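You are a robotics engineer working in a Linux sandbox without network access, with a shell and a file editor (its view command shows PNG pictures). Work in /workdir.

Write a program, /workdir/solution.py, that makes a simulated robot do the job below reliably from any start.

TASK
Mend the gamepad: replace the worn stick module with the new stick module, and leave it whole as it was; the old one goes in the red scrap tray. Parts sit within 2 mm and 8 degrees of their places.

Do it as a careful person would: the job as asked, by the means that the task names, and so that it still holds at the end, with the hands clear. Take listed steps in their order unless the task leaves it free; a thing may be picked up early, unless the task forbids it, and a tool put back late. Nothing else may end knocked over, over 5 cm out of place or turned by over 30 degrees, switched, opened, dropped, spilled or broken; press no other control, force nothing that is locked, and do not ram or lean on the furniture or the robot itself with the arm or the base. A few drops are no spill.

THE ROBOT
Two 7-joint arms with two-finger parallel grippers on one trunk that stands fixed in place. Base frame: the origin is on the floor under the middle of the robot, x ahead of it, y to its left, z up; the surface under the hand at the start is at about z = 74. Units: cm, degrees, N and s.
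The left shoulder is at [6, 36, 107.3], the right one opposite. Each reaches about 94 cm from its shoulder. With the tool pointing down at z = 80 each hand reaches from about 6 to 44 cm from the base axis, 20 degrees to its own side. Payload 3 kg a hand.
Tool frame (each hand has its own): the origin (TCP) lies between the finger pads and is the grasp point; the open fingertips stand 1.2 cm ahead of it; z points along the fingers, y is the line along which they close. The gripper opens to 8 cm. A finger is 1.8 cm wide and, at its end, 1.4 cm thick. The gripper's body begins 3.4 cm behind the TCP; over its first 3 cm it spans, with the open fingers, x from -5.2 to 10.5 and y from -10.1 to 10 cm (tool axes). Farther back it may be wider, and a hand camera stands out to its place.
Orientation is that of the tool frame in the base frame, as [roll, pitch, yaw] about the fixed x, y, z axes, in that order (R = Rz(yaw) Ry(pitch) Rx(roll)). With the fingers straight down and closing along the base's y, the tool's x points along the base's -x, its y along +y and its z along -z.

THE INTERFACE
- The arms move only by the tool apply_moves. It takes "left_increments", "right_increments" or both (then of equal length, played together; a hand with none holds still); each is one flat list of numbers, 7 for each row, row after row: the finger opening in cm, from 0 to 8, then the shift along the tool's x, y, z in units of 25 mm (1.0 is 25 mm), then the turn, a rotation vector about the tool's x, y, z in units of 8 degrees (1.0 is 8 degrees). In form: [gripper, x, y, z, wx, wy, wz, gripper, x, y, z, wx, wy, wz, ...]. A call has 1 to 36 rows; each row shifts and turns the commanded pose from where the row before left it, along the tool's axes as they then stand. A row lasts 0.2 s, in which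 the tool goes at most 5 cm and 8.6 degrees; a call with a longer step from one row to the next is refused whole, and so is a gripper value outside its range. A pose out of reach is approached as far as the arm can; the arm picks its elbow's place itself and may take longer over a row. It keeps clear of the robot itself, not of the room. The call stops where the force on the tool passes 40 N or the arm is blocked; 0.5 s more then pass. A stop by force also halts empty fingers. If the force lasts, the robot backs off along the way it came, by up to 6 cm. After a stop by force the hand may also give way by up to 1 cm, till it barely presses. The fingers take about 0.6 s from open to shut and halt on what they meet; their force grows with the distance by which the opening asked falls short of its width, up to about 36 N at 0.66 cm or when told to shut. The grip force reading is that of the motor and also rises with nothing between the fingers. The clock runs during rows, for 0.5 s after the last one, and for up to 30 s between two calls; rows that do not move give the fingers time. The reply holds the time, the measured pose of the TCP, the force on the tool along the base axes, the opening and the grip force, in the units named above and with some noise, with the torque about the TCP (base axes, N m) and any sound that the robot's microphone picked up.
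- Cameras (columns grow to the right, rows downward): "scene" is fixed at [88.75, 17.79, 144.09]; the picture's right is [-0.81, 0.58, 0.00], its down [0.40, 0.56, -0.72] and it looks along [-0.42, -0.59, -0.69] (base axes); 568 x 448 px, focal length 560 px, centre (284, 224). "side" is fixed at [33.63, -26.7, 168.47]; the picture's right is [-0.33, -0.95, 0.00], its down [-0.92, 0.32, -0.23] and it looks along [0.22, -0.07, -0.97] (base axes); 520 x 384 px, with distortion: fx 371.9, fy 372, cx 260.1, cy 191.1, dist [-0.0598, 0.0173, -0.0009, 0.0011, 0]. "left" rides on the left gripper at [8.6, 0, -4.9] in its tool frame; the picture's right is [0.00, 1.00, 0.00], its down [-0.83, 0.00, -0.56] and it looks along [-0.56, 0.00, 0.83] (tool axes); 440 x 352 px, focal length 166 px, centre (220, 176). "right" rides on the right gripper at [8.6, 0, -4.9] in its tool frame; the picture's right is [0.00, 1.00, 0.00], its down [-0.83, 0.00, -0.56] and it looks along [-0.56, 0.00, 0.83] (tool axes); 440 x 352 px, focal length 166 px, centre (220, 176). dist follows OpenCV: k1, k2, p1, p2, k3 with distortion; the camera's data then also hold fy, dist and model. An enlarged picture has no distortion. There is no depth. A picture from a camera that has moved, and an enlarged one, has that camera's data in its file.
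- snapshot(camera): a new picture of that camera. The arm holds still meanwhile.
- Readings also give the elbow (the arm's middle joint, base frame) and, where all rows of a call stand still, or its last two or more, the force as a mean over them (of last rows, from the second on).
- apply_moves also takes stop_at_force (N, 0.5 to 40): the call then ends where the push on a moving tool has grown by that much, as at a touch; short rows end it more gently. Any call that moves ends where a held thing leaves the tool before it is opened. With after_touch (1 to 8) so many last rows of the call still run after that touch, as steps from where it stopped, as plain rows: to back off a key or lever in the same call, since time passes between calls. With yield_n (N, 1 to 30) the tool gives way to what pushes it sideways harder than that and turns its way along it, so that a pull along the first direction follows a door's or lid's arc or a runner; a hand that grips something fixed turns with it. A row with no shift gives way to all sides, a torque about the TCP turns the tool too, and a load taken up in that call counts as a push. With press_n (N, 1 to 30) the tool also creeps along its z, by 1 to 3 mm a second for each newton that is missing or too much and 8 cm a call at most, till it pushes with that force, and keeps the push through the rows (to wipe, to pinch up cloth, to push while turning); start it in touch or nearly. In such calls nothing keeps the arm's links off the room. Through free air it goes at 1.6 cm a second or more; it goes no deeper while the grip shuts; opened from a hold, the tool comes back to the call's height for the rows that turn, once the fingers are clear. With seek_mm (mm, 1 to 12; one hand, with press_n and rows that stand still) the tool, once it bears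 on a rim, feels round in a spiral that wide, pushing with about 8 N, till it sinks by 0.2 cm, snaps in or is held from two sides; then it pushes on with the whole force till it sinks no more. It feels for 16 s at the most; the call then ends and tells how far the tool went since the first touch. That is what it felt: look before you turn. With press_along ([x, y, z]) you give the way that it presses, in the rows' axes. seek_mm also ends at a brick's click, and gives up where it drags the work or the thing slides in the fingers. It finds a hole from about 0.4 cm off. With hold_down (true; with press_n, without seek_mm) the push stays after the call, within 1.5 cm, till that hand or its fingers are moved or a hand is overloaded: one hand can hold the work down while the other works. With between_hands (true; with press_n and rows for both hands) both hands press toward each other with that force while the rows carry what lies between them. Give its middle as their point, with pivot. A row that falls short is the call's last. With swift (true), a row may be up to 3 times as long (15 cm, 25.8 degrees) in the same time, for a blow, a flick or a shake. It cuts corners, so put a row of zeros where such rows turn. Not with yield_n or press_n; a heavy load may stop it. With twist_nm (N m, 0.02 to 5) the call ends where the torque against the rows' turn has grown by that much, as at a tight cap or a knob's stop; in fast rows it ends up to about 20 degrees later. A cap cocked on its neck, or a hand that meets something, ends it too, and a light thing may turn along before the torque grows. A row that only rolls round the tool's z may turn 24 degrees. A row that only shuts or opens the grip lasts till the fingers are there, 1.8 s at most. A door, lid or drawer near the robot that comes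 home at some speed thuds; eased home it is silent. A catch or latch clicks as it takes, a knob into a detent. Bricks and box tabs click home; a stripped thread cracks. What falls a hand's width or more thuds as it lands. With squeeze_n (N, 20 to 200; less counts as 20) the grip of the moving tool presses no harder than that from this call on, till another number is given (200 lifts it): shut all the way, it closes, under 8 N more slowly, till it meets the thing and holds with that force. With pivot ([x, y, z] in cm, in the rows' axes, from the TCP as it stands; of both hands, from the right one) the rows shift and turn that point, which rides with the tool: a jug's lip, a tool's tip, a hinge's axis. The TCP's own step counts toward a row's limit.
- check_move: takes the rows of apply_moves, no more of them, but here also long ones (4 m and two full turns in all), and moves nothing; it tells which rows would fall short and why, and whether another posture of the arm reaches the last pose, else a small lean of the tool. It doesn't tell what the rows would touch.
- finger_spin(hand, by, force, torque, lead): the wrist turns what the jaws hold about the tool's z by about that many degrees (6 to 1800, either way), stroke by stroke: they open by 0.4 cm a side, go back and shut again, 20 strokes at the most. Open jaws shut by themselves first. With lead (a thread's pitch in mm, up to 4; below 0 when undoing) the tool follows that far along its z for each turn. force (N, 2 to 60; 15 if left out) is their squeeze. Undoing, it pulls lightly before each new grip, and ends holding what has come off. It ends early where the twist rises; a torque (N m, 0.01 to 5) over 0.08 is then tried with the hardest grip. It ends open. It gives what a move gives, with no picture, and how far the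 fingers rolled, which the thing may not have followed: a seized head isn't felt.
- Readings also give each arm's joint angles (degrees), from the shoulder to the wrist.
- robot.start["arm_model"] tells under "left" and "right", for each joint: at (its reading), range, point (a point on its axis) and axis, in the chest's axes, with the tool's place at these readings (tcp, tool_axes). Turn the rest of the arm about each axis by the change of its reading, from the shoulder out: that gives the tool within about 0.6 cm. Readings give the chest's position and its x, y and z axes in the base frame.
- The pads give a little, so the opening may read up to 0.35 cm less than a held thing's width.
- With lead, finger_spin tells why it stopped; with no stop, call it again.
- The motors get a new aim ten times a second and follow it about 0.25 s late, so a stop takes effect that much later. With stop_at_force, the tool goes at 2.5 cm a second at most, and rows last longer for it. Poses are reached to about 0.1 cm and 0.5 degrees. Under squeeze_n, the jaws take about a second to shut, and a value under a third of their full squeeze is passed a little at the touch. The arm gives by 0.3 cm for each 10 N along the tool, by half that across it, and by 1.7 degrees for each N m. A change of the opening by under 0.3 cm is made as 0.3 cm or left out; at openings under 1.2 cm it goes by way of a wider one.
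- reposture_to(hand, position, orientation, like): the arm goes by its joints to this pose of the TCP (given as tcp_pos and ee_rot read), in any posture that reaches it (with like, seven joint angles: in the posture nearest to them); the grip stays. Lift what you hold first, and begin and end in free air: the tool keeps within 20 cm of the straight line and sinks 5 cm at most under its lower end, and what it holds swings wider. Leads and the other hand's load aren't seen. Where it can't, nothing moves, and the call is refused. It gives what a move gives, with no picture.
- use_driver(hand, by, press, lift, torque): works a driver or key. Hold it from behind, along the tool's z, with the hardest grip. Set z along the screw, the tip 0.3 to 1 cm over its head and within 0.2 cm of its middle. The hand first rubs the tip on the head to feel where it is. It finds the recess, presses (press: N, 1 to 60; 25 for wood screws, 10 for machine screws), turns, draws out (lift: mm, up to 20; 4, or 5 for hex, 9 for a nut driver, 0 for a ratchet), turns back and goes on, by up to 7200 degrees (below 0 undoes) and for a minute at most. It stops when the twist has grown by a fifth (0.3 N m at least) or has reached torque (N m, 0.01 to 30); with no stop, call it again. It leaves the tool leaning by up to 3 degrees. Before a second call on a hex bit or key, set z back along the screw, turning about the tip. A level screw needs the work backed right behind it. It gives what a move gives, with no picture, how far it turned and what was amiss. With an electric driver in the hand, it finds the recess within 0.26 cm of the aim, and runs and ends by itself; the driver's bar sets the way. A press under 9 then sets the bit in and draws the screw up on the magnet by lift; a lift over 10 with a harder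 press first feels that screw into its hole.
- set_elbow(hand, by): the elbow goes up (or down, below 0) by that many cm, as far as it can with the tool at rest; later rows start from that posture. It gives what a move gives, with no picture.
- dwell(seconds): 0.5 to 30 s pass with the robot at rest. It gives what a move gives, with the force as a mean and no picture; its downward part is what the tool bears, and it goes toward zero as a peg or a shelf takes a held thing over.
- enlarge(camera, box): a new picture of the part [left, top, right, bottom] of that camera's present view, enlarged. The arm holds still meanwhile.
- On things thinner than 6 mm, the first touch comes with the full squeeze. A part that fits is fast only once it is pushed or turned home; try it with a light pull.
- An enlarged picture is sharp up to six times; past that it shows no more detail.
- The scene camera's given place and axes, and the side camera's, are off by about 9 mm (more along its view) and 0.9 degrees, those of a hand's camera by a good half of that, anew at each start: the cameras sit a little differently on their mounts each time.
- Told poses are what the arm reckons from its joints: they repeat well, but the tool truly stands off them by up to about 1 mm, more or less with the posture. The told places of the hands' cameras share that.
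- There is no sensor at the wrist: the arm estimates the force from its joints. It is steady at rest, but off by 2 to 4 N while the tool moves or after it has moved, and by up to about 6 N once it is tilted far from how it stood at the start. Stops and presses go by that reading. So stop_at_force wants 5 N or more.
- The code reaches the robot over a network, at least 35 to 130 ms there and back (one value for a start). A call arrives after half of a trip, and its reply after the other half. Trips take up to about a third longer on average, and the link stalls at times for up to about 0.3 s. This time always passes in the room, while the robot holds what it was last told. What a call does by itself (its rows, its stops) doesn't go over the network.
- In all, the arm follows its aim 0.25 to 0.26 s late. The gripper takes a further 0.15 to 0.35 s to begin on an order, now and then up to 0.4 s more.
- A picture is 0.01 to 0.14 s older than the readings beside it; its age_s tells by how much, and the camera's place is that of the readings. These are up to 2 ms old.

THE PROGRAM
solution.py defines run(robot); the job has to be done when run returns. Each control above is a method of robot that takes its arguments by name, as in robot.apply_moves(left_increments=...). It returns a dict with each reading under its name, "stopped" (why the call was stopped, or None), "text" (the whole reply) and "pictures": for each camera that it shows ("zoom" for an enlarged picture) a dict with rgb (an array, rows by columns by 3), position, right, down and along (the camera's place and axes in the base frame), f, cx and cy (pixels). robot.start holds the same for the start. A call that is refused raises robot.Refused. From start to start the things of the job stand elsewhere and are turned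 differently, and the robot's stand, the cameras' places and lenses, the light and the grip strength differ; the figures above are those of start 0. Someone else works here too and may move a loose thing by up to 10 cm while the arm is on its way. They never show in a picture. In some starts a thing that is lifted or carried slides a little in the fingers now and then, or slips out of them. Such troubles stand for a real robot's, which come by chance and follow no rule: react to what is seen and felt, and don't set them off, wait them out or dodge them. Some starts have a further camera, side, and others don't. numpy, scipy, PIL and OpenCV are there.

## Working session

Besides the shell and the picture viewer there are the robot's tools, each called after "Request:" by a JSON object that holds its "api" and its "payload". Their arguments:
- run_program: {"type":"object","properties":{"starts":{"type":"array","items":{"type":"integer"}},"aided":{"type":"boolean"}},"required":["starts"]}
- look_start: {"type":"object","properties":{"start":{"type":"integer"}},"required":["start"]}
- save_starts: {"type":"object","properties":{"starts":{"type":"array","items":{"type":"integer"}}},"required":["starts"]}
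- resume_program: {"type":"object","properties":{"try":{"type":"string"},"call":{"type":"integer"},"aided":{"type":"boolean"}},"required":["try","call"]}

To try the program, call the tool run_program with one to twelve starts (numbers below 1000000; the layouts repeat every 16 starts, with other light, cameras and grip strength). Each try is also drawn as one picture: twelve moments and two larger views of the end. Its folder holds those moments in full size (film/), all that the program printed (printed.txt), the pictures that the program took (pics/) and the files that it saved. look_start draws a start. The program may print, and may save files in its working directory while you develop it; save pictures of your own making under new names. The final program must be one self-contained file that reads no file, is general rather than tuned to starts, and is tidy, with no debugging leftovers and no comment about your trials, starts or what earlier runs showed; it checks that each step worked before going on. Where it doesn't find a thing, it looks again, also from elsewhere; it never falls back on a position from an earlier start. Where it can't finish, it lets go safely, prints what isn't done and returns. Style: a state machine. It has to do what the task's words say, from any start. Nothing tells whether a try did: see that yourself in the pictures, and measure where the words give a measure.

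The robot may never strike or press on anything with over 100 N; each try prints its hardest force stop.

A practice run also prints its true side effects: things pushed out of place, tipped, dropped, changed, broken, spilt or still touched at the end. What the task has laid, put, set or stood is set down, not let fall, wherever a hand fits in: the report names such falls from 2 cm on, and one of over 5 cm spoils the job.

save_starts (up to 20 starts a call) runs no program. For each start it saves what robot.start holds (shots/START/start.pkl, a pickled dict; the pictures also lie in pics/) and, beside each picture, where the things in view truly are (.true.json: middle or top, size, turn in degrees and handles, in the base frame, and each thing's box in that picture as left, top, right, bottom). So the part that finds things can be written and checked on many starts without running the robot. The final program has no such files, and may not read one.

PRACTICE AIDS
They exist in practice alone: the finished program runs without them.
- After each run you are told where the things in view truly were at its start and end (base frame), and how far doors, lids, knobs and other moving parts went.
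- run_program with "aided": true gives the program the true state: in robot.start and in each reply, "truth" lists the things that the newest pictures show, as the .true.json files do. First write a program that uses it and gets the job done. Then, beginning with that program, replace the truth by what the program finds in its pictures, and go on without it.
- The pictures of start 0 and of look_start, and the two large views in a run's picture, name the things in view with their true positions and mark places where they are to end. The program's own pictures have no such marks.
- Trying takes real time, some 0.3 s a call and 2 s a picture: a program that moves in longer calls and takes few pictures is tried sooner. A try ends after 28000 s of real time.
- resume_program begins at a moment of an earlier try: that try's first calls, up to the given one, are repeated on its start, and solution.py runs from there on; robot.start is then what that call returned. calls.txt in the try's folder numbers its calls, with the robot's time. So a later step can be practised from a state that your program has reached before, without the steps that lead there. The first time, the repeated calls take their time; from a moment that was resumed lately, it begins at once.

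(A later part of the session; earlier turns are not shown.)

```bash
cd /workdir; ls; wc -l dev/src/*; cat dev/build.sh; cat dev/src/6_job.py
```

```text
dev
pics
runs
shots
solution.py
start0
  316 dev/src/1_models.py
  297 dev/src/2_vision.py
   86 dev/src/3_room.py
  177 dev/src/4_hands.py
  328 dev/src/5_bench.py
  564 dev/src/6_job.py
 1768 total
#!/bin/bash
# build.sh [verbosity|final] [checkpoint] [experiment file]
cd /workdir; cat dev/src/[0-9]*.py > solution.py
if [ "$1" != final ]; then echo "MOST_TROUBLES=${MT:-8}; VERBOSE=${1:-1}; RESUME='${2:+/workdir/$2}'; CKPT=${CKPT:-1}; FAULT=${FAULT:-0}" >> solution.py; cat dev/debug.py $3 >> solution.py; fi
python -c "import ast;ast.parse(open('solution.py').read())"


# -------------------------------------------------------------------------------------------- job

# Places of the camera for a first look, with the hand's yaw and lean.
SURVEY = ((34, -34, 116, 0, -15), (60, -36, 114, 0, -25), (52, -10, 114, -20, -25))
# Height and yaw of the hand, and how far it stands ahead and aside of the pad.
CALIBRATION = ((27.0, 0, 4.0, 10.0), (27.0, 70, 4.0, -10.0), (22.0, 140, 8.0, 6.0),
               (15.0, 110, 0.0, -4.0), (12.0, 70, 4.0, 0.0), (15.0, 10, 0.0, 4.0))
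LEFT_REST = pose(30.0, 30.0, 108.0, -60.0)
HOLD_FORCE = 26.0
MOST_STEPS, MOST_TROUBLES = 300, 25

# What a parking spot should have, best first: bare wood around it, a gap to the other things, a
# limit to its distance, reach to spare, and whether it stays out of the way of the work on the pad.
PARKING = ((3.5, 3.5, 21.0, 3.0, True), (1.5, 2.6, 27.0, 3.0, True), (1.0, 2.2, 40.0, 3.0, True),
           (1.0, 2.2, 40.0, 0.0, True), (1.0, 1.5, 40.0, 0.0, False))


def way_to_hold(handle):
    """The poses by which the open left hand comes to rest one finger at this place on the pad."""
    finger = twist([0.0, 0.0, 0.0, -6.0, 0.0, 0.0]) @ pose(0.2, -4.7, lean=27.0)
    return [handle @ pose(-back, 0.0, up) @ finger
            for back, up in ((8.0, 14.0), (2.0, 3.5), (0.0, 1.0), (0.0, 0.0))]


class Job(Bench):
    """The state machine. Each state returns the next one; a Trouble leads to recover."""

    def __init__(self, robot):
        super().__init__(robot)
        self.pad = make_pad()
        self.holder, self.tray = Thing("holder", HOLDER, 90), Thing("scrap tray", TRAY, 180)
        self.plate = make_plate()
        self.covers = [make_cap("right cap", STICKS[0]), make_cap("left cap", STICKS[1]),
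                       make_disc(), self.plate]
        self.modules = [make_module("old module", stick) for stick in STICKS]
        self.new, self.worn = make_module("new module", STICKS[0]), None
        for part in self.covers + self.modules:
            part.snap_onto(self.pad)
        self.new.put(pose(z=0.6), self.holder, 0.4)
        self.things = [self.pad, self.holder, self.tray, self.new, *self.covers, *self.modules]
        self.survey_views = []
        self.pad_origin, self.pad_seen, self.part = None, None, None
        self.way_back, self.moved_away = [], []

    def run(self):
        state, troubles = self.clear_hands, 0
        for step in itertools.count():
            if step > MOST_STEPS or troubles > MOST_TROUBLES:
                state = self.withdraw
            try:
                state = state()
            except (Trouble, ValueError, IndexError, cv2.error) as trouble:
                print(f"{state.__name__}: {trouble}")
                troubles += 1
                state = None if state == self.withdraw else self.recover
            if state is None:
                break
        for item in self.undone():
            print("not done:", item)

    def undone(self):
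        if not self.scrapped():
            yield "the worn module is not in the tray"
        for part in (self.new, *self.covers):
            if not part.fast:
                yield f"the {part.name} is not on the pad"
        if self.pad_origin is not None and self.pad_displaced():
            yield "the gamepad is not back in its place"

    def scrapped(self):
        return self.worn is not None and self.worn.host is self.tray

    def pad_displaced(self):
        here, origin = self.pad.pose, self.pad_origin
        return apart(here, origin) > 2.0 or askew(here, origin) > 10.0

    # Getting to know the place

    def clear_hands(self):
        x, y, _ = self.left.pose[:3, 3]
        self.left.move(pose(min(x, 45.0), y + 3.0, 110.0))
        self.left.move(LEFT_REST)
        self.left.set_opening(8.0)
        self.right.swing(pose(38.0, -33.0, 107.0))
        self.right.set_opening(8.0)
        return self.survey

    def survey(self):
        self.survey_views = []
        for vantage in SURVEY:
            self.right.swing(camera_at(*vantage))
            self.survey_views.append(self.wide_view())
        self.map_table()
        return self.feel_table

    def map_table(self):
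        self.eye.learn_wood(self.survey_views, self.table)
        xs, ys = np.arange(20.0, 95.0, 1 / 3), np.arange(-70.0, 15.0, 1 / 3)
        for thing in (self.pad, self.holder, self.tray):
            scores, yaws = self.eye.search(thing, self.survey_views, xs, ys, self.table)
            if scores.max() < 0.15:
                raise Trouble(f"the {thing.name} does not show")
            self.propose(thing, scores, yaws, xs, ys)
        self.room = Room(self.survey_views, self.lying(), self.table)

    def feel_table(self):
        hand, probe, tip = self.right, Thing("probe", DISC, 0), Grasp(pose(z=FINGERTIP), 0.0)
        middle = self.room.corner @ pose(18.0, 26.0)
        spot = next((spot for spot in self.spots(probe, middle, (0,), 4.0, 4.0)
                     if self.spare_room(probe, tip, spot) > 0.5), None)
        if spot is None:
            raise Trouble("there is no bare spot on the table")
        hand.set_opening(2.0)
        self.travel(hand, raised(spot, FINGERTIP + 5.0))
        felt = hand.slide(raised(spot, FINGERTIP + 0.6), 0.3, stop_at_force=GUARD)
        if not felt and not hand.touch(raised(spot, FINGERTIP - 4.0), 0.07):
            raise Trouble("the table was not felt")
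        self.table = hand.pose[2, 3] - FINGERTIP
        hand.move(raised(hand.pose, 4.0))
        self.map_table()
        return self.calibrate

    def calibrate(self):
        """Finds the camera's place on its mount from views of the pad, first far and then near."""
        pad, views = self.pad, []
        self.right.set_opening(8.0)
        for vantage in CALIBRATION:
            if self.look_from(pad.pose[:3, 3], *vantage):
                views.append(self.close_view(pad.solids(), 2.5 if len(views) < 2 else 1.2))
                pad.put(self.eye.fit(pad, views, reach=1.2, calibrate=True)[0])
        checks = [self.eye.fit(pad, [view], reach=0.2) for view in views]
        if len(views) < 4 or any(apart(found, pad.pose) > 0.25 or support.get(self.plate, 0) < 0.8
                                 for found, support in checks):
            self.eye.mount = np.zeros(6)
            raise Trouble("the views of the pad do not agree")
        self.pad_origin = self.pad.pose
        self.map_table()
        self.pad.put(self.pad_origin)
        return self.choose

    # Deciding

    def choose(self):
        if self.lost:
            return self.seek
        self.look_over()
        self.follow_pad()
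        pad, due = self.pad, self.due()
        if self.worn is None or self.worn.fast:
            self.part = next((part for part in self.covers if part.fast), self.worn)
            if self.part is None:
                return self.tell_worn
            return self.take_off if self.workable(pad.pose, 0.0) else self.move_pad
        if not self.scrapped():
            self.part = self.worn
            return self.take_up
        if due is not None:
            self.part = due
            return self.take_up if self.workable(pad.pose, 0.0) else self.move_pad
        return self.return_pad if self.pad_displaced() else self.inspect

    def due(self):
        """The part that is to be fitted next, once the worn module is in the tray."""
        if not self.scrapped():
            return None
        return next((part for part in (self.new, *self.covers[::-1]) if not part.fast), None)

    def workable(self, place, spare):
        """Whether the hands have room for all that is still to be done, with the pad here."""
        pad, old = self.pad, [self.worn] if self.worn else self.modules
        for part in [part for part in self.covers + old if part.fast and old[0].fast]:
            if self.spare_room(pad, part.off_grasp, place @ part.home) < spare / 2:
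                return False
            if part.tight:
                way = way_to_hold(place @ part.hold)
                way = self.left.path(LEFT_REST, way[0], 12.0, 90.0)[2:-1] + way
                gaps = self.clearance(underside(hand_solids(8.0)), way, [pad]) - [1.0, 0.4]
                if not (-128.0 < yaw_of(place) < -82.0 and place[0, 3] > 42.0 + spare
                        and self.left.reaches(way[-1], 2.0 + spare) and gaps.min() > spare / 2):
                    return False
        return all(self.spare_room(pad, part.grasps[0], place @ part.home) > spare / 2
                   for part in self.covers)

    # Moving the pad

    def follow_pad(self):
        """If someone else has moved the pad, the place that it goes back to moves along."""
        if self.pad_seen is not None:
            self.pad_origin = self.pad.pose @ inverse(self.pad_seen) @ self.pad_origin
        self.pad_seen = self.pad.pose

    def move_pad(self):
        yaws = {np.clip(yaw_of(self.pad.pose), -120.0, -92.0), -92.0, -106.0, -120.0}
        for spare, gap in ((2.0, 3.5), (1.0, 1.5), (0.4, 0.8)):
            for place in self.spots(self.pad, self.pad.pose, yaws, 1.5, gap):
                if self.workable(place, spare):
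                    self.carry_pad(place)
                    return self.choose
        raise Trouble("there is no place where both hands get at the pad")

    def return_pad(self):
        places = self.spots(self.pad, self.pad_origin, [yaw_of(self.pad_origin)], 0.3, 0.7)
        if not places:
            raise Trouble("there is no place to put the pad back")
        self.pad_origin = places[0]
        self.carry_pad(places[0])
        return self.choose

    def carry_pad(self, place):
        grasp = self.best_grasp(self.pad, [self.pad.pose, place], self.pad.grasps)
        if grasp is None:
            raise Trouble("the hand has no room at the pad")
        self.approach(self.pad, grasp)
        self.follow_pad()
        self.grip(self.pad, grasp)
        self.take(self.pad)
        self.pad_seen = None
        self.right.move(raised(self.right.pose, 0.8), 0.3)
        self.set_down(place)
        self.look(self.pad)

    # Taking apart

    def tell_worn(self):
        """The worn module is the one that is not green like the new one."""
        view, _ = self.approach(self.pad, self.pad.grasps[0])
        green, rim = view.votes()["green"], cylinder("green", 0.9, 1.4, 1.4).points[:32]
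        rim[:, :2] *= 0.88 / np.abs(rim[:, :2]).max(1, keepdims=True)
        shares = [view.sample(green, apply(part.pose, rim)).mean() for part in self.modules]
        if np.ptp(shares) < 0.5:
            raise Trouble("the two modules look alike")
        self.worn = self.modules[int(np.argmin(shares))]
        self.worn.name, self.worn.shape = "worn module", module("brown")
        self.new.home = self.worn.home
        return self.choose

    def hold_pad(self, handle):
        hand = self.left
        far, near, over, hold = way_to_hold(handle)
        guarded = {"stop_at_force": GUARD}
        for goal, step, options in ((far, 3.5, {}), (near, 2.0, {}), (over, 0.4, guarded)):
            self.way_back.append(hand.pose)
            hand.move(goal, step, **options)
        self.way_back.append(over)
        if not hand.touch(raised(hold, -0.9), 0.1):
            raise Trouble("the left hand found no handle")
        hand.press(HOLD_FORCE, 7, hold_down=True)

    def release_pad(self):
        while self.way_back:
            self.left.move(self.way_back[-1], 0.5 if len(self.way_back) > 3 else 3.5)
            self.way_back.pop()
        self.left.straighten()

    def take_off(self):
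        hand, part = self.right, self.part
        self.approach(part, part.off_grasp)
        self.grip(part, part.off_grasp)
        if part.tight:
            self.hold_pad(self.pad.pose @ part.hold)
        gripped = hand.pose
        hand.slide(raised(gripped, 0.9 if part.tight else 0.4), 0.1)
        if self.link.sound == "pop":
            hand.move(raised(gripped, 1.0), 0.2)
        was_loose = part.tight and self.link.sound is None and hand.reading("force")[2] > -5.0
        if not (self.link.sound == "pop" or was_loose and hand.holds()):
            hand.touch(gripped)
            part.tight = True
            raise Trouble(f"the {part.name} did not come off")
        part.fast = False
        part.put(inverse(gripped) @ part.pose, hand)
        self.release_pad()
        hand.move(raised(gripped, part.entry + 0.8), 0.25)
        return self.scrap if part is self.worn else self.park

    def park(self):
        """Sets the load down on a free spot, keeping one for the faceplate if that is to come."""
        load, plate = self.right.load, self.plate
        self.check_load()
        kept = self.free_spot(plate, plate.pull) if plate.fast and not self.new.fast else None
        with plate.supposed(kept):
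            spot = self.free_spot(load, self.right.grasp)
        self.set_down(spot)
        self.look(load)
        return self.choose

    def free_spot(self, part, *grasps, yaws=None):
        """A spot with room for these grasps on the part, and for the one that it is fitted with."""
        yaws = yaws or [wrapped(yaw_of(self.pad.pose) + turn) for turn in (0, -45, -90, 45, 90)]
        for margin, gap, limit, reach, keep_workable in PARKING:
            for spot in self.spots(part, part.pose, yaws, margin, gap, limit):
                if all(self.right.reaches(spot @ way.at, reach)
                       and self.spare_room(part, way, spot) > 0.3
                       for way in (*grasps, part.grasps[0])):
                    with part.supposed(spot):
                        if not keep_workable or self.workable(self.pad.pose, 0.0):
                            return spot
        raise Trouble(f"there is no free spot for the {part.name}")

    def scrap(self):
        hand, worn = self.right, self.worn

        def inside(turn):
            return pose(*self.tray.pose[:2, 3], self.table + 0.4, yaw_of(worn.pose) + turn)

        turn = max(ANY_TURN, key=lambda turn: min(
            self.clearance(hand.cloud(), [raised(inside(turn) @ inverse(worn.seat), 2.0)])[0], 2.5)
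            - abs(turn) / 360 + 9 * hand.reaches(inside(turn) @ inverse(worn.seat)))
        self.travel(hand, raised(inside(turn) @ inverse(worn.seat), 3.0))
        self.look(self.tray)
        self.set_down(inside(0))
        self.check_tray()
        return self.choose

    def tray_is_filled(self):
        """Looks into the tray, and takes the worn module to be there if its brown shows."""
        self.right.set_opening(8.0)
        any(self.look_from(self.tray.pose[:3, 3], 11.0, yaw, -2.0) for yaw in (20.0, 70.0, -30.0))
        view, _ = self.look(self.tray)
        inside = view.silhouette([TRAY_MOUTH.placed(self.tray.pose)], 0) > 0
        filled = np.count_nonzero(view.votes()["brown"][inside] > 0.0) > 0.015 * inside.sum()
        if filled:
            self.worn.put(pose(z=0.4), self.tray)
        return filled

    def check_tray(self):
        if not self.tray_is_filled():
            self.miss(self.worn, "does not show in the tray")

    # Putting together

    def take_up(self):
        hand, part = self.right, self.part
        grasp = self.best_grasp(part, [part.pose], part.grasps)
        if grasp is None:
            return self.make_room
        _, support = self.approach(part, grasp)
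        if support.get(part, 1.0) < 0.35:
            self.miss(part, "is not where it was")
        self.grip(part, grasp)
        self.take(part)
        hand.move(raised(hand.pose, 1.2), 0.3)
        if part is self.worn:
            return self.scrap
        return self.fit if part is self.due() and grasp is part.grasps[0] else self.park

    def fit(self):
        hand, pad, part = self.right, self.pad, self.part

        def seated(rise):
            return raised(pad.pose @ part.home @ inverse(part.seat), rise)

        def stands_proud():
            return hand.pose[2, 3] > seated(0.35)[2, 3]

        above = part.entry + 0.8
        # The faceplate would hide the pad from right above it.
        offsets = ((8.0, 0.0), (0.0, 7.0), (0.0, -7.0)) if part is self.plate else ((0.0, 0.0),)
        self.travel(hand, max((seated(above) @ pose(*offset) for offset in offsets),
                              key=lambda at: min(self.clearance(hand.cloud(), [at])[0], 1.5)))
        self.look(pad)
        self.travel(hand, seated(above))
        if not self.check_load():
            raise Trouble(f"the {part.name} has shifted in the fingers")
        hand.move(seated(part.entry + 0.4), 0.5)
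        hand.settle(seated(part.entry + 0.4))
        self.link.sound = None
        hand.touch(seated(-0.05))
        if stands_proud():
            self.check_load()
        if stands_proud():
            hand.press(8.0, 3, seek_mm=3.0)
        if stands_proud():
            raise Trouble(f"the {part.name} did not find its seat")
        hand.press(30.0 if part is self.plate else 20.0, 10)
        if self.link.sound != "snap":
            hand.press(30.0, 12)
        if self.link.sound != "snap":
            raise Trouble(f"the {part.name} did not snap in")
        part.snap_onto(pad)
        self.moved_away = []
        self.let_go()
        self.look(pad)
        return self.choose

    # Putting things right

    def recover(self):
        hand, load = self.right, self.right.load
        self.release_pad()
        if self.pad_origin is None:
            hand.move(raised(hand.pose, max(0.0, self.table + 25.0 - hand.pose[2, 3])))
            return self.clear_hands
        self.link.call("dwell", seconds=1.5)
        if load and load is self.due() and self.link.sound == "snap":
            load.snap_onto(self.pad)
        elif load and hand.width > 0.25:
            if not hand.holds():
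                load.put(raised(load.seat, -1.2), hand)
                hand.grasp = Grasp(inverse(load.seat), hand.width)
            hand.move(raised(hand.pose, max(0.0, self.table + 9.0 - hand.pose[2, 3])), 0.5)
            return self.park
        elif load is self.pad:
            load.put(pose(*load.pose[:2, 3], self.table, yaw_of(load.pose)))
        elif load or self.part and self.part.fast and self.link.sound == "pop":
            self.lose(load or self.part)
        self.link.sound = None
        if hand.opening == 0.0:
            hand.set_opening(hand.grasp.opening)
        if hand.pose[2, 3] < self.table + 8.0:
            hand.move(raised(hand.pose, HOVER), 1.0)
        hand.straighten()
        return self.choose

    def seek(self):
        """Finds a part that has fallen, wherever and however it lies."""
        part, self.pad_seen = self.lost, None
        if part is self.worn and self.tray_is_filled():
            self.lost = None
            return self.choose
        found = self.hunt(part)
        if tilt_of(found) > 7.0 or found[2, 3] > self.table + 0.25:
            part.put(found)
            return self.rescue
        self.lost = None
        part.put(pose(*found[:2, 3], self.table, yaw_of(found)))
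        return self.choose

    def rescue(self):
        """Takes a part that lies awry and stands it on the table, by changing the hand's lean.

        Where the lean falls short of that, the part is laid so that the next attempt can do it.
        """
        hand, part = self.right, self.lost
        options = self.ways_to_right(part)
        taken = self.best_grasp(part, [part.pose], list(options))
        if taken is None:
            return self.drag if part is self.plate else self.make_room
        hand.set_opening(taken.opening)
        above = backed(part.pose @ taken.at, HOVER)
        upright = pose(*above[:3, 3], yaw_of(above))
        self.travel(hand, upright)
        self.travel(hand, above)
        self.grip(part, taken)
        hand.grasp = options[taken]
        if part.symmetry < 360:
            hand.grasp.at = pose(yaw=180.0 - yaw_of(hand.grasp.at)) @ hand.grasp.at
        part.put(inverse(hand.grasp.at), hand)
        hand.move(above, 0.3)
        if part.symmetry < 360:
            self.travel(hand, upright)
        if part is self.worn:
            self.lost = None
            return self.scrap
        again = part.grasps[0].tipped(-38.0)
        self.set_down(self.free_spot(part, hand.grasp, again, yaws=[-60.0, -48.0]), 0.6)
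        return self.seek

    def ways_to_right(self, part):
        """Grasps on a fallen part, the best first, each with the grasp that it counts as after."""
        top, options = max(solid.points[:, 2].max() for solid in part.solids()), []
        for grasp, lean in itertools.product(part.grasps, range(-180, 180, 5)):
            taken = grasp.tipped(lean)
            at = part.pose @ taken.at
            if tilt_of(grasp.at) > 1.0 or tilt_of(at) > 48.0 or not self.right.reaches(at):
                continue
            lowest = apply(at, underside(hand_solids(taken.opening)))[:, 2].min()
            rise, roll = max(0.0, self.table + 0.15 - lowest), abs(at[2, 1])
            if rise > (0.4 if roll > 0.15 else top + FINGERTIP - 0.35 - at[2, 3]):
                continue
            taken.at = inverse(part.pose) @ raised(at, rise)
            strain = (0.3 * tilt_of(at) + 60.0 * roll + 20.0 * (rise + grasp.at[2, 3])
                      + 2.0 * abs(grasp.at[0, 3]))
            for attitude in (0, 90, -90, 180, -180):
                kept = np.clip(lean - attitude, -52, 25)
                rest = abs(lean - attitude - kept)
                cost = strain + rest + 0.3 * abs(kept) + abs(attitude) * (part is not self.worn)
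                if rest < 30.0:
                    options.append((cost, taken, grasp.tipped(kept)))
        ways = {}
        for _, taken, after in sorted(options, key=lambda option: option[0]):
            ways.setdefault(taken, after)
        return ways

    def make_room(self):
        """Moves away a neighbour that lies so near a part that the fingers cannot get around it."""
        part = self.lost or self.part
        cloud = underside(part.solids())
        gaps = {thing: min(solid.distance(cloud).min() for solid in thing.solids())
                for thing in self.lying([part, *self.moved_away]) if thing.grasps}
        for thing in sorted(gaps, key=gaps.get):
            if gaps[thing] < 2.5 and self.best_grasp(thing, [thing.pose], thing.grasps):
                self.moved_away.append(thing)
                if thing is self.pad:
                    return self.move_pad
                self.part = thing
                return self.take_up
        return self.drag

    def drag(self):
        """Draws a part into the open by pressing on its top."""
        hand, part = self.right, self.lost or self.part
        thing = part.carrier
        at, shift = self.way_out(part)
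        hand.set_opening(0.4)
        self.travel(hand, raised(at, HOVER + 1.0))
        if not hand.touch(at, 0.2):
            raise Trouble(f"the {part.name} was not felt")
        hand.slide(shift @ hand.pose, 0.4, press_n=8.0, press_along=hand.down())
        thing.put(shift @ thing.pose)
        hand.move(raised(hand.pose, HOVER), 1.0)
        self.moved_away = []
        return self.choose

    def way_out(self, part):
        """The pose in which the fingertips rest on the part, and the shift that frees the part."""
        thing, (x, y, z) = part.carrier, (part.pose @ part.middle)[:3, 3]
        flat, cloud = pose(x, y, self.table, yaw_of(part.pose)), underside(thing.solids())
        on_top = inverse(thing.pose) @ pose(x, y, z + 0.15)
        tips = [Grasp(on_top @ pose(yaw=turn, lean=lean) @ pose(z=FINGERTIP), 0.0, 0.4)
                for lean in (0, 20) for turn in ANY_TURN]
        cramped, ways = min(self.clearance(cloud, [pose()], [thing])[1], 0.3), part.grasps[:4]
        for gap, spare in ((3.5, 1.0), (2.0, 0.1), (0.5, 0.0)):
            for spot in self.spots(thing, flat, [yaw_of(flat)], 0.5, gap, 15.0):
                shifts = [pose(*shift) for shift in np.linspace(0.0, (spot - flat)[:3, 3], 12)]
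                if (apart(spot, flat) < 1.0
                        or self.clearance(cloud, shifts, [thing])[1] < cramped - 0.2
                        or all(self.spare_room(part, way, spot) < spare for way in ways)):
                    continue
                tip = self.best_grasp(thing, [shift @ thing.pose for shift in shifts[::3]], tips)
                if tip:
                    return thing.pose @ tip.at, shifts[-1]
        raise Trouble(f"the hand has no room at the {part.name}")

    # Ending

    def inspect(self):
        """Has a last look into the tray and at the pad."""
        self.check_tray()
        any(self.look_from(self.pad.pose[:3, 3], 13.0, yaw, -2.0) for yaw in (70.0, 20.0, 120.0))
        _, support = self.look(self.pad)
        for part in self.covers:
            part.fast = support.get(part, 0.0) > 0.4
        return self.withdraw

    def withdraw(self):
        """Puts down what may still be held, and takes both hands away."""
        hand = self.right
        with contextlib.suppress(Trouble):
            self.release_pad()
            if hand.load and hand.holds():
                self.set_down(self.free_spot(hand.load, hand.grasp))
        if hand.load:
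            hand.touch(raised(hand.pose, self.table + FINGERTIP - hand.pose[2, 3]), 0.3)
        if hand.opening == 0.0:
            hand.set_opening(hand.grasp.opening)
        hand.move(raised(hand.pose, max(0.0, self.table + 25.0 - hand.pose[2, 3])), 2.0)
        return None


def run(robot):
    Job(robot).run()
```

```bash
cd /workdir; cat dev/src/5_bench.py
```

```text
# ------------------------------------------------------------------------------------------ bench

HOVER = 3.5
HIGH = 34.0
PICTURE = np.array([440.0, 352.0])
# Places of the camera, from the table's corner, with the hand's yaw and lean.
OVERLOOK = ((26.0, 35.0, 42.0, 90, -25), (32.0, 30.0, 42.0, 0, -25), (22.0, 42.0, 42.0, 30, -20))
# Prior spreads of a fit to a load that is held as it was taken, and to one that has slid.
IN_HAND = (0.1, 0.05, 0.005, 0.5, 1.5, 1.0)
SLID = (0.5, 0.05, 0.5, 1.0, 8.0, 1.0)


def camera_at(x, y, z, yaw, lean):
    """The pose of the hand that puts its camera at this point."""
    return pose(x, y, z, yaw, lean) @ pose(*-CAMERA[:3, 3])


def backed(grasped, by):
    """The pose above a grasp from which the open fingers come down along the thing's sides."""
    way = np.array([0.0, 0.0, 1.0]) - grasped[2, 1] * grasped[:3, 1]
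    return pose(*by * way / way[2]) @ grasped


class Bench:
    """What is known of the table and the things on it, and the skills that work on them."""

    def __init__(self, robot):
        self.link = Link(robot)
        self.left, self.right = Hand(self.link, "left", -20.0), Hand(self.link, "right", 45.0)
        self.eye, self.room, self.table = Eye(), None, 74.0
        self.things, self.lost = [], None
        self.lens = robot.start["pictures"]["right"]

    def lying(self, besides=()):
        """The things that lie on the table by themselves."""
        return [thing for thing in self.things
                if thing.host is None and thing.seat is not None and thing not in besides]

    def lose(self, part):
        """Notes that a part is not where it should be."""
        self.lost, part.fast = part, False
        part.put(part.pose)

    def miss(self, thing, complaint):
        if isinstance(thing, Part):
            self.lose(thing)
        raise Trouble(f"the {thing.name} {complaint}")

    # Looking

    def view(self, picture):
        solids = self.right.solids()
        return View(self.eye, picture, self.right.pose, solids[:1] + solids[-4:])

    def wide_view(self):
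        return self.view(self.link.picture("snapshot"))

    def close_view(self, solids, margin):
        """An enlarged picture of the solids and a margin around them."""
        points = np.vstack([solid.points for solid in solids])
        whole = self.view(self.lens)
        pixels = whole.project(points)
        border = margin * whole.focal / whole.in_camera(points.mean(0))[2]
        low, high = np.clip([pixels.min(0) - border, pixels.max(0) + border], 0.0, PICTURE)
        size = PICTURE * np.clip(((high - low) / PICTURE).max(), 1 / 6, 0.99)
        corner = np.clip((low + high - size) / 2, 0.0, PICTURE - size)
        box = [*corner.tolist(), *(corner + size).tolist()]
        return self.view(self.link.picture("enlarge", box=box))

    def in_the_way(self, thing):
        others = self.lying([thing]) + [load for load in self.right.riders if load is not thing]
        return [solid for other in others for solid in other.solids()]

    def measure(self, thing, view, reach=0.7):
        """Fits the thing to the view and, if it shows there, keeps its pose."""
        found, support = self.eye.fit(thing, [view], reach=reach, others=self.in_the_way(thing))
        if support["all"] > 0.55:
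            thing.put(found)
            return support
        return {}

    def search_near(self, thing, view, radius):
        """Matches the thing's colours around its last place, then fits it."""
        before = thing.pose
        reach = radius + thing.extent + 2.0
        span = np.arange(-reach, reach, 0.2 if thing.extent > 3.0 else 0.1)
        xs, ys = before[0, 3] + span, before[1, 3] + span
        scores, yaws = self.eye.search(thing, [view], xs, ys, self.table)
        scores[np.hypot(span[:, None], span) > radius] = -1.0
        self.propose(thing, scores, yaws, xs, ys)
        support = self.measure(thing, view)
        if not support:
            thing.put(before)
        return support

    def propose(self, thing, scores, yaws, xs, ys):
        """Puts the thing at the best score, turned as little as its symmetry allows."""
        row, column = np.unravel_index(np.argmax(scores), scores.shape)
        yaw = -90.0 if thing.seat is None else yaw_of(thing.pose)
        if thing.symmetry:
            half = thing.symmetry / 2
            yaw += (yaws[row, column] - yaw + half) % thing.symmetry - half
        thing.put(pose(xs[row], ys[column], self.table, yaw))

    def look(self, thing):
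        """Measures a thing that lies near the hand; gives the view and the support of its parts."""
        view = self.close_view(thing.solids(), 1.2)
        support = self.measure(thing, view) or self.search_near(thing, view, 2.5)
        for rise in (0.0, 8.0):
            if not support:
                self.right.move(raised(self.right.pose, rise), 2.0)
                if self.find(thing, self.wide_view(), trusting=False):
                    raise Trouble(f"the {thing.name} has been moved")
        if not support:
            self.miss(thing, "is not where it was")
        return view, support

    def find(self, thing, view, trusting=True):
        """Looks for the thing all over a wide view, and checks what it finds by enlarging it."""
        xs = np.arange(self.room.edge - 3.0, 96.0, 1 / 3)
        ys = np.arange(self.room.wall, 15.0, 1 / 3)
        scores, yaws = self.eye.search(thing, [view], xs, ys, self.table)
        before = thing.pose
        distance = np.hypot(xs[:, None] - before[0, 3], ys - before[1, 3])
        in_place, nearby = (scores[distance < limit].max(initial=0.0) for limit in (0.7, 3.0))
        if trusting and in_place > max(0.3, nearby - 0.03):
            return True
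        for other in self.lying([thing]):
            if other.shape is thing.shape:
                scores[np.hypot(xs[:, None] - other.pose[0, 3], ys - other.pose[1, 3]) < 1.5] = -1.0
        grid = np.stack(np.meshgrid(xs, ys, [self.table + 2.0], indexing="ij"), -1).reshape(-1, 3)
        scores -= 0.005 * distance + (self.room.clearance(grid) < 0.5).reshape(scores.shape)
        for _ in range(3):
            self.propose(thing, scores, yaws, xs, ys)
            x, y = thing.pose[:2, 3]
            if self.search_near(thing, self.close_view(thing.solids(), 2.0), 2.0):
                return True
            thing.put(before)
            scores[np.hypot(xs[:, None] - x, ys - y) < 3.0] = -1.0
        return False

    def look_over(self):
        """Looks from above, and from other sides if need be, until every thing is accounted for."""
        missing = self.lying()
        for vantage in OVERLOOK:
            self.right.set_opening(8.0)
            self.travel(self.right, self.room.corner @ camera_at(*vantage))
            view = self.wide_view()
            missing = [thing for thing in missing if not self.find(thing, view)]
            if not missing:
                return
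        self.miss(missing[-1], "is nowhere to be seen")

    def look_from(self, point, height, yaw, ahead, aside=0.0):
        """Takes the hand to about this offset from a point; tells whether there was room for it."""
        hand, cloud = self.right, self.right.cloud()
        above = pose(*point[:2], self.table + height, yaw)
        for lift, share, shift in itertools.product((0, 5, 10), (1, 0), (0, -4, 4, 8)):
            at = above @ pose(ahead + shift, aside * share, lift)
            if hand.reaches(at, 1.0) and self.clearance(cloud, [at])[0] > 3.0:
                self.travel(hand, at)
                return True
        return False

    def sight(self, part, around, height, radius):
        """Views of the table around a point, and the places in them that show the part's colour."""
        region, views = cylinder("wood", radius, 0.0, 4.0).placed(pose(*around[:2], self.table)), []
        for yaw in (-15.0, 70.0, 150.0, 25.0, 110.0, -60.0):
            if len(views) < 3 and self.look_from(around, height, yaw, -0.2 * height):
                views.append(self.close_view([region], 0.0))
        if len(views) < 2:
            return views, []
        for thing in self.lying([part]):
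            self.measure(thing, views[-1])
        points = self.eye.blobs(part, views, [*around[:2], self.table], radius + 1.0,
                                self.in_the_way(part))
        points = [point for point in points if self.room.clearance(point[None])[0] > 0.0]
        return views, sorted(points, key=lambda point: np.hypot(*(point - around)[:2])
                             + 20.0 * (self.room.bare_around(point[None])[0] == 0.0))

    def hunt(self, part):
        """The pose of a fallen part: its colour is looked for, then its shape is fitted."""
        self.right.set_opening(8.0)
        last, best = part.pose[:3, 3], (None, 0.55)
        middle = apply(self.room.corner, [24.0, 30.0, 0.0])
        for region in ((last, 24.0, 22.0), (middle, 32.0, 36.0)):
            for point in [*self.sight(part, *region)[1][:3], last]:
                views, near = self.sight(part, point, 9.0 + part.extent, part.extent + 2.0)
                if near:
                    found = self.eye.locate(part, views, near[:2])
                    best = max(best, found, key=lambda tried: tried[1])
                if best[1] > 0.7:
                    break
            if best[0] is not None:
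                return best[0]
        raise Trouble(f"the {part.name} has not turned up")

    def check_load(self):
        """Measures how the load sits in the fingers; tells whether that is how it was taken."""
        hand, load = self.right, self.right.load
        view, others, taken = self.close_view(load.solids(), 0.9), self.in_the_way(load), load.seat
        best, support = self.eye.fit(load, [view], IN_HAND, hand.pose, 0.25, others)
        share = support["all"]
        if share < 0.85:
            for ahead, down in ((0.0, 0.0), (0.0, 0.5), (-0.5, 0.2), (0.5, 0.2)):
                load.put(pose(ahead, 0.0, -down) @ taken, hand)
                found, support = self.eye.fit(load, [view], SLID, hand.pose, 0.4, others)
                if support["all"] > max(share + 0.08, 0.6):
                    best, share = found, support["all"]
        load.put(inverse(hand.pose) @ best if share > 0.5 else taken, hand)
        return share > 0.5 and apart(taken, load.seat) < 0.25 and askew(taken, load.seat) < 3.0

    # Moving

    def clearance(self, cloud, poses, besides=()):
        """How near the cloud comes, at these poses, to the room and to the loose things."""
        points = np.vstack([apply(matrix, cloud) for matrix in poses])
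        low = points[points[:, 2] < self.table + 8.0]
        gaps = [solid.distance(low).min(initial=9.0)
                for thing in self.lying(besides) for solid in thing.solids()]
        return np.array([self.room.clearance(points).min(), min(gaps, default=9.0)])

    def travel(self, hand, goal):
        """Goes up as far as the way demands, across, and down to the goal."""
        start, cloud = hand.pose, hand.cloud()
        wanted = np.array([1.5, 0.6 if hand.load else 1.0])
        lower, upper = sorted([start[2, 3], goal[2, 3]])
        routes = []
        for lift in (0.0, 0.5, 1.0, 2.0, 3.0, 4.5, 7.0, 12.0, 20.0, 30.0):
            top = min(min(upper, lower + 9.0) + lift, self.table + HIGH)
            first, last = (raised(end, max(0.0, top - end[2, 3])) for end in (start, goal))
            wanted[0] = min(1.5, self.clearance(cloud, [first, last])[0] - 0.2)
            middle = apply(self.room.corner, [22.0, 27.0, top - self.table])
            for stops in ((), (last[:3, 3],), (first[:3, 3],), (middle,)):
                turns = [np.c_[end[:, :3], [*stop, 1.0]] for stop in stops for end in (first, last)]
                corners = [first, *turns, last]
                legs = zip(corners, corners[1:])
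                poses = [at for leg in legs for at in hand.path(*leg, 1.0, 5.0)]
                spare = (self.clearance(cloud, poses) - wanted).min()
                routes.append((spare, corners))
                if spare >= 0.0:
                    break
            if spare >= 0.0:
                break
        spare, corners = max(routes, key=lambda route: route[0])
        options = {} if spare >= 0.0 else {"stop_at_force": GUARD}
        for corner in [*corners, goal]:
            if apart(hand.pose, corner) > 0.25 or askew(hand.pose, corner) > 1.0:
                hand.swing(corner, 2.0 if hand.load else 3.5, **options)

    def spare_room(self, thing, grasp, place):
        """The clearance that is left over when the right hand has the thing, at that place."""
        at = place @ grasp.at
        if not self.right.reaches(at):
            return -9.0
        cloud = underside(hand_solids(grasp.opening))
        room, things = self.clearance(cloud, [at, backed(at, HOVER)], [thing.carrier])
        return min(room - 1.0, things - 0.4, 2.7 * (things - 0.4))

    def best_grasp(self, thing, places, grasps):
        """The first grasp with room to spare at all the places, or else the least cramped one."""
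        spares = []
        for grasp in grasps:
            spares.append(min(self.spare_room(thing, grasp, place) for place in places))
            if spares[-1] > 0.0:
                break
        return grasps[int(np.argmax(spares))] if max(spares, default=-9.0) > -0.95 else None

    def spots(self, thing, near, yaws, margin, gap, limit=40.0):
        """Places on bare wood for the thing, a gap away from the others; the nearest come first."""
        rims = [solid.points[:32:2] for solid in thing.shape if solid.low < 1.0]
        outline = np.vstack([*rims, *(rims[0][::4] * share for share in (0.2, 0.55)),
                             (rims[0] + np.roll(rims[0], 1, 0))[::4] / 2])
        span = np.arange(-42.0, 42.1, 1.5)
        grid = np.array([(near[0, 3] + x, near[1, 3] + y, self.table + 0.5)
                         for x in span for y in span if np.hypot(x, y) < limit])
        grid = grid[self.room.bare_around(grid) > margin]
        others = [solid.placed(other.pose) for other in self.lying([thing])
                  for solid in other.shape if solid.low < 1.0]
        found = []
        for yaw in yaws:
            points = (grid[:, None] + apply(pose(yaw=yaw), outline) * [1, 1, 0]).reshape(-1, 3)
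            spare = self.room.bare_around(points) - margin
            for solid in others:
                spare = np.minimum(spare, solid.distance(points) - gap)
            found += [pose(x, y, self.table, yaw)
                      for x, y, _ in grid[spare.reshape(-1, len(outline)).min(1) > 0.0]]
        found.sort(key=lambda spot: apart(spot, near) + 0.08 * abs(turn_between(near, spot)[2]))
        return found

    # Handling

    def approach(self, thing, grasp):
        """Brings the open hand over the thing and measures it from there."""
        self.right.set_opening(grasp.opening)
        self.travel(self.right, raised(thing.pose @ grasp.at, HOVER))
        return self.look(thing.carrier)

    def grip(self, thing, grasp):
        hand, at = self.right, thing.pose @ grasp.at
        hand.move(backed(at, HOVER - 0.7), 1.0)
        hand.settle(backed(at, HOVER - 0.7))
        hand.move(at, 0.4, stop_at_force=GUARD)
        hand.grasp, self.link.sound = grasp, None
        hand.set_opening(0.0)
        if not hand.holds():
            raise Trouble(f"the fingers did not close on the {thing.name}")

    def take(self, thing):
        thing.put(inverse(self.right.pose) @ thing.pose, self.right)

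    def let_go(self):
        hand = self.right
        hand.set_opening(hand.grasp.opening - 0.3)
        hand.move(raised(hand.pose, HOVER), 1.0)

    def set_down(self, place, depth=0.1):
        """Carries the load to the place, lowers it until it stands and lets go."""
        hand, load = self.right, self.right.load
        at = place @ inverse(load.seat)
        self.travel(hand, raised(at, max(1.5, hand.pose[2, 3] - at[2, 3])))
        hand.move(raised(at, 1.5), 0.4, stop_at_force=GUARD)
        hand.touch(raised(at, -depth), 0.15)
        rest = load.pose
        load.put(pose(*rest[:2, 3], place[2, 3], yaw_of(rest)))
        self.let_go()
```

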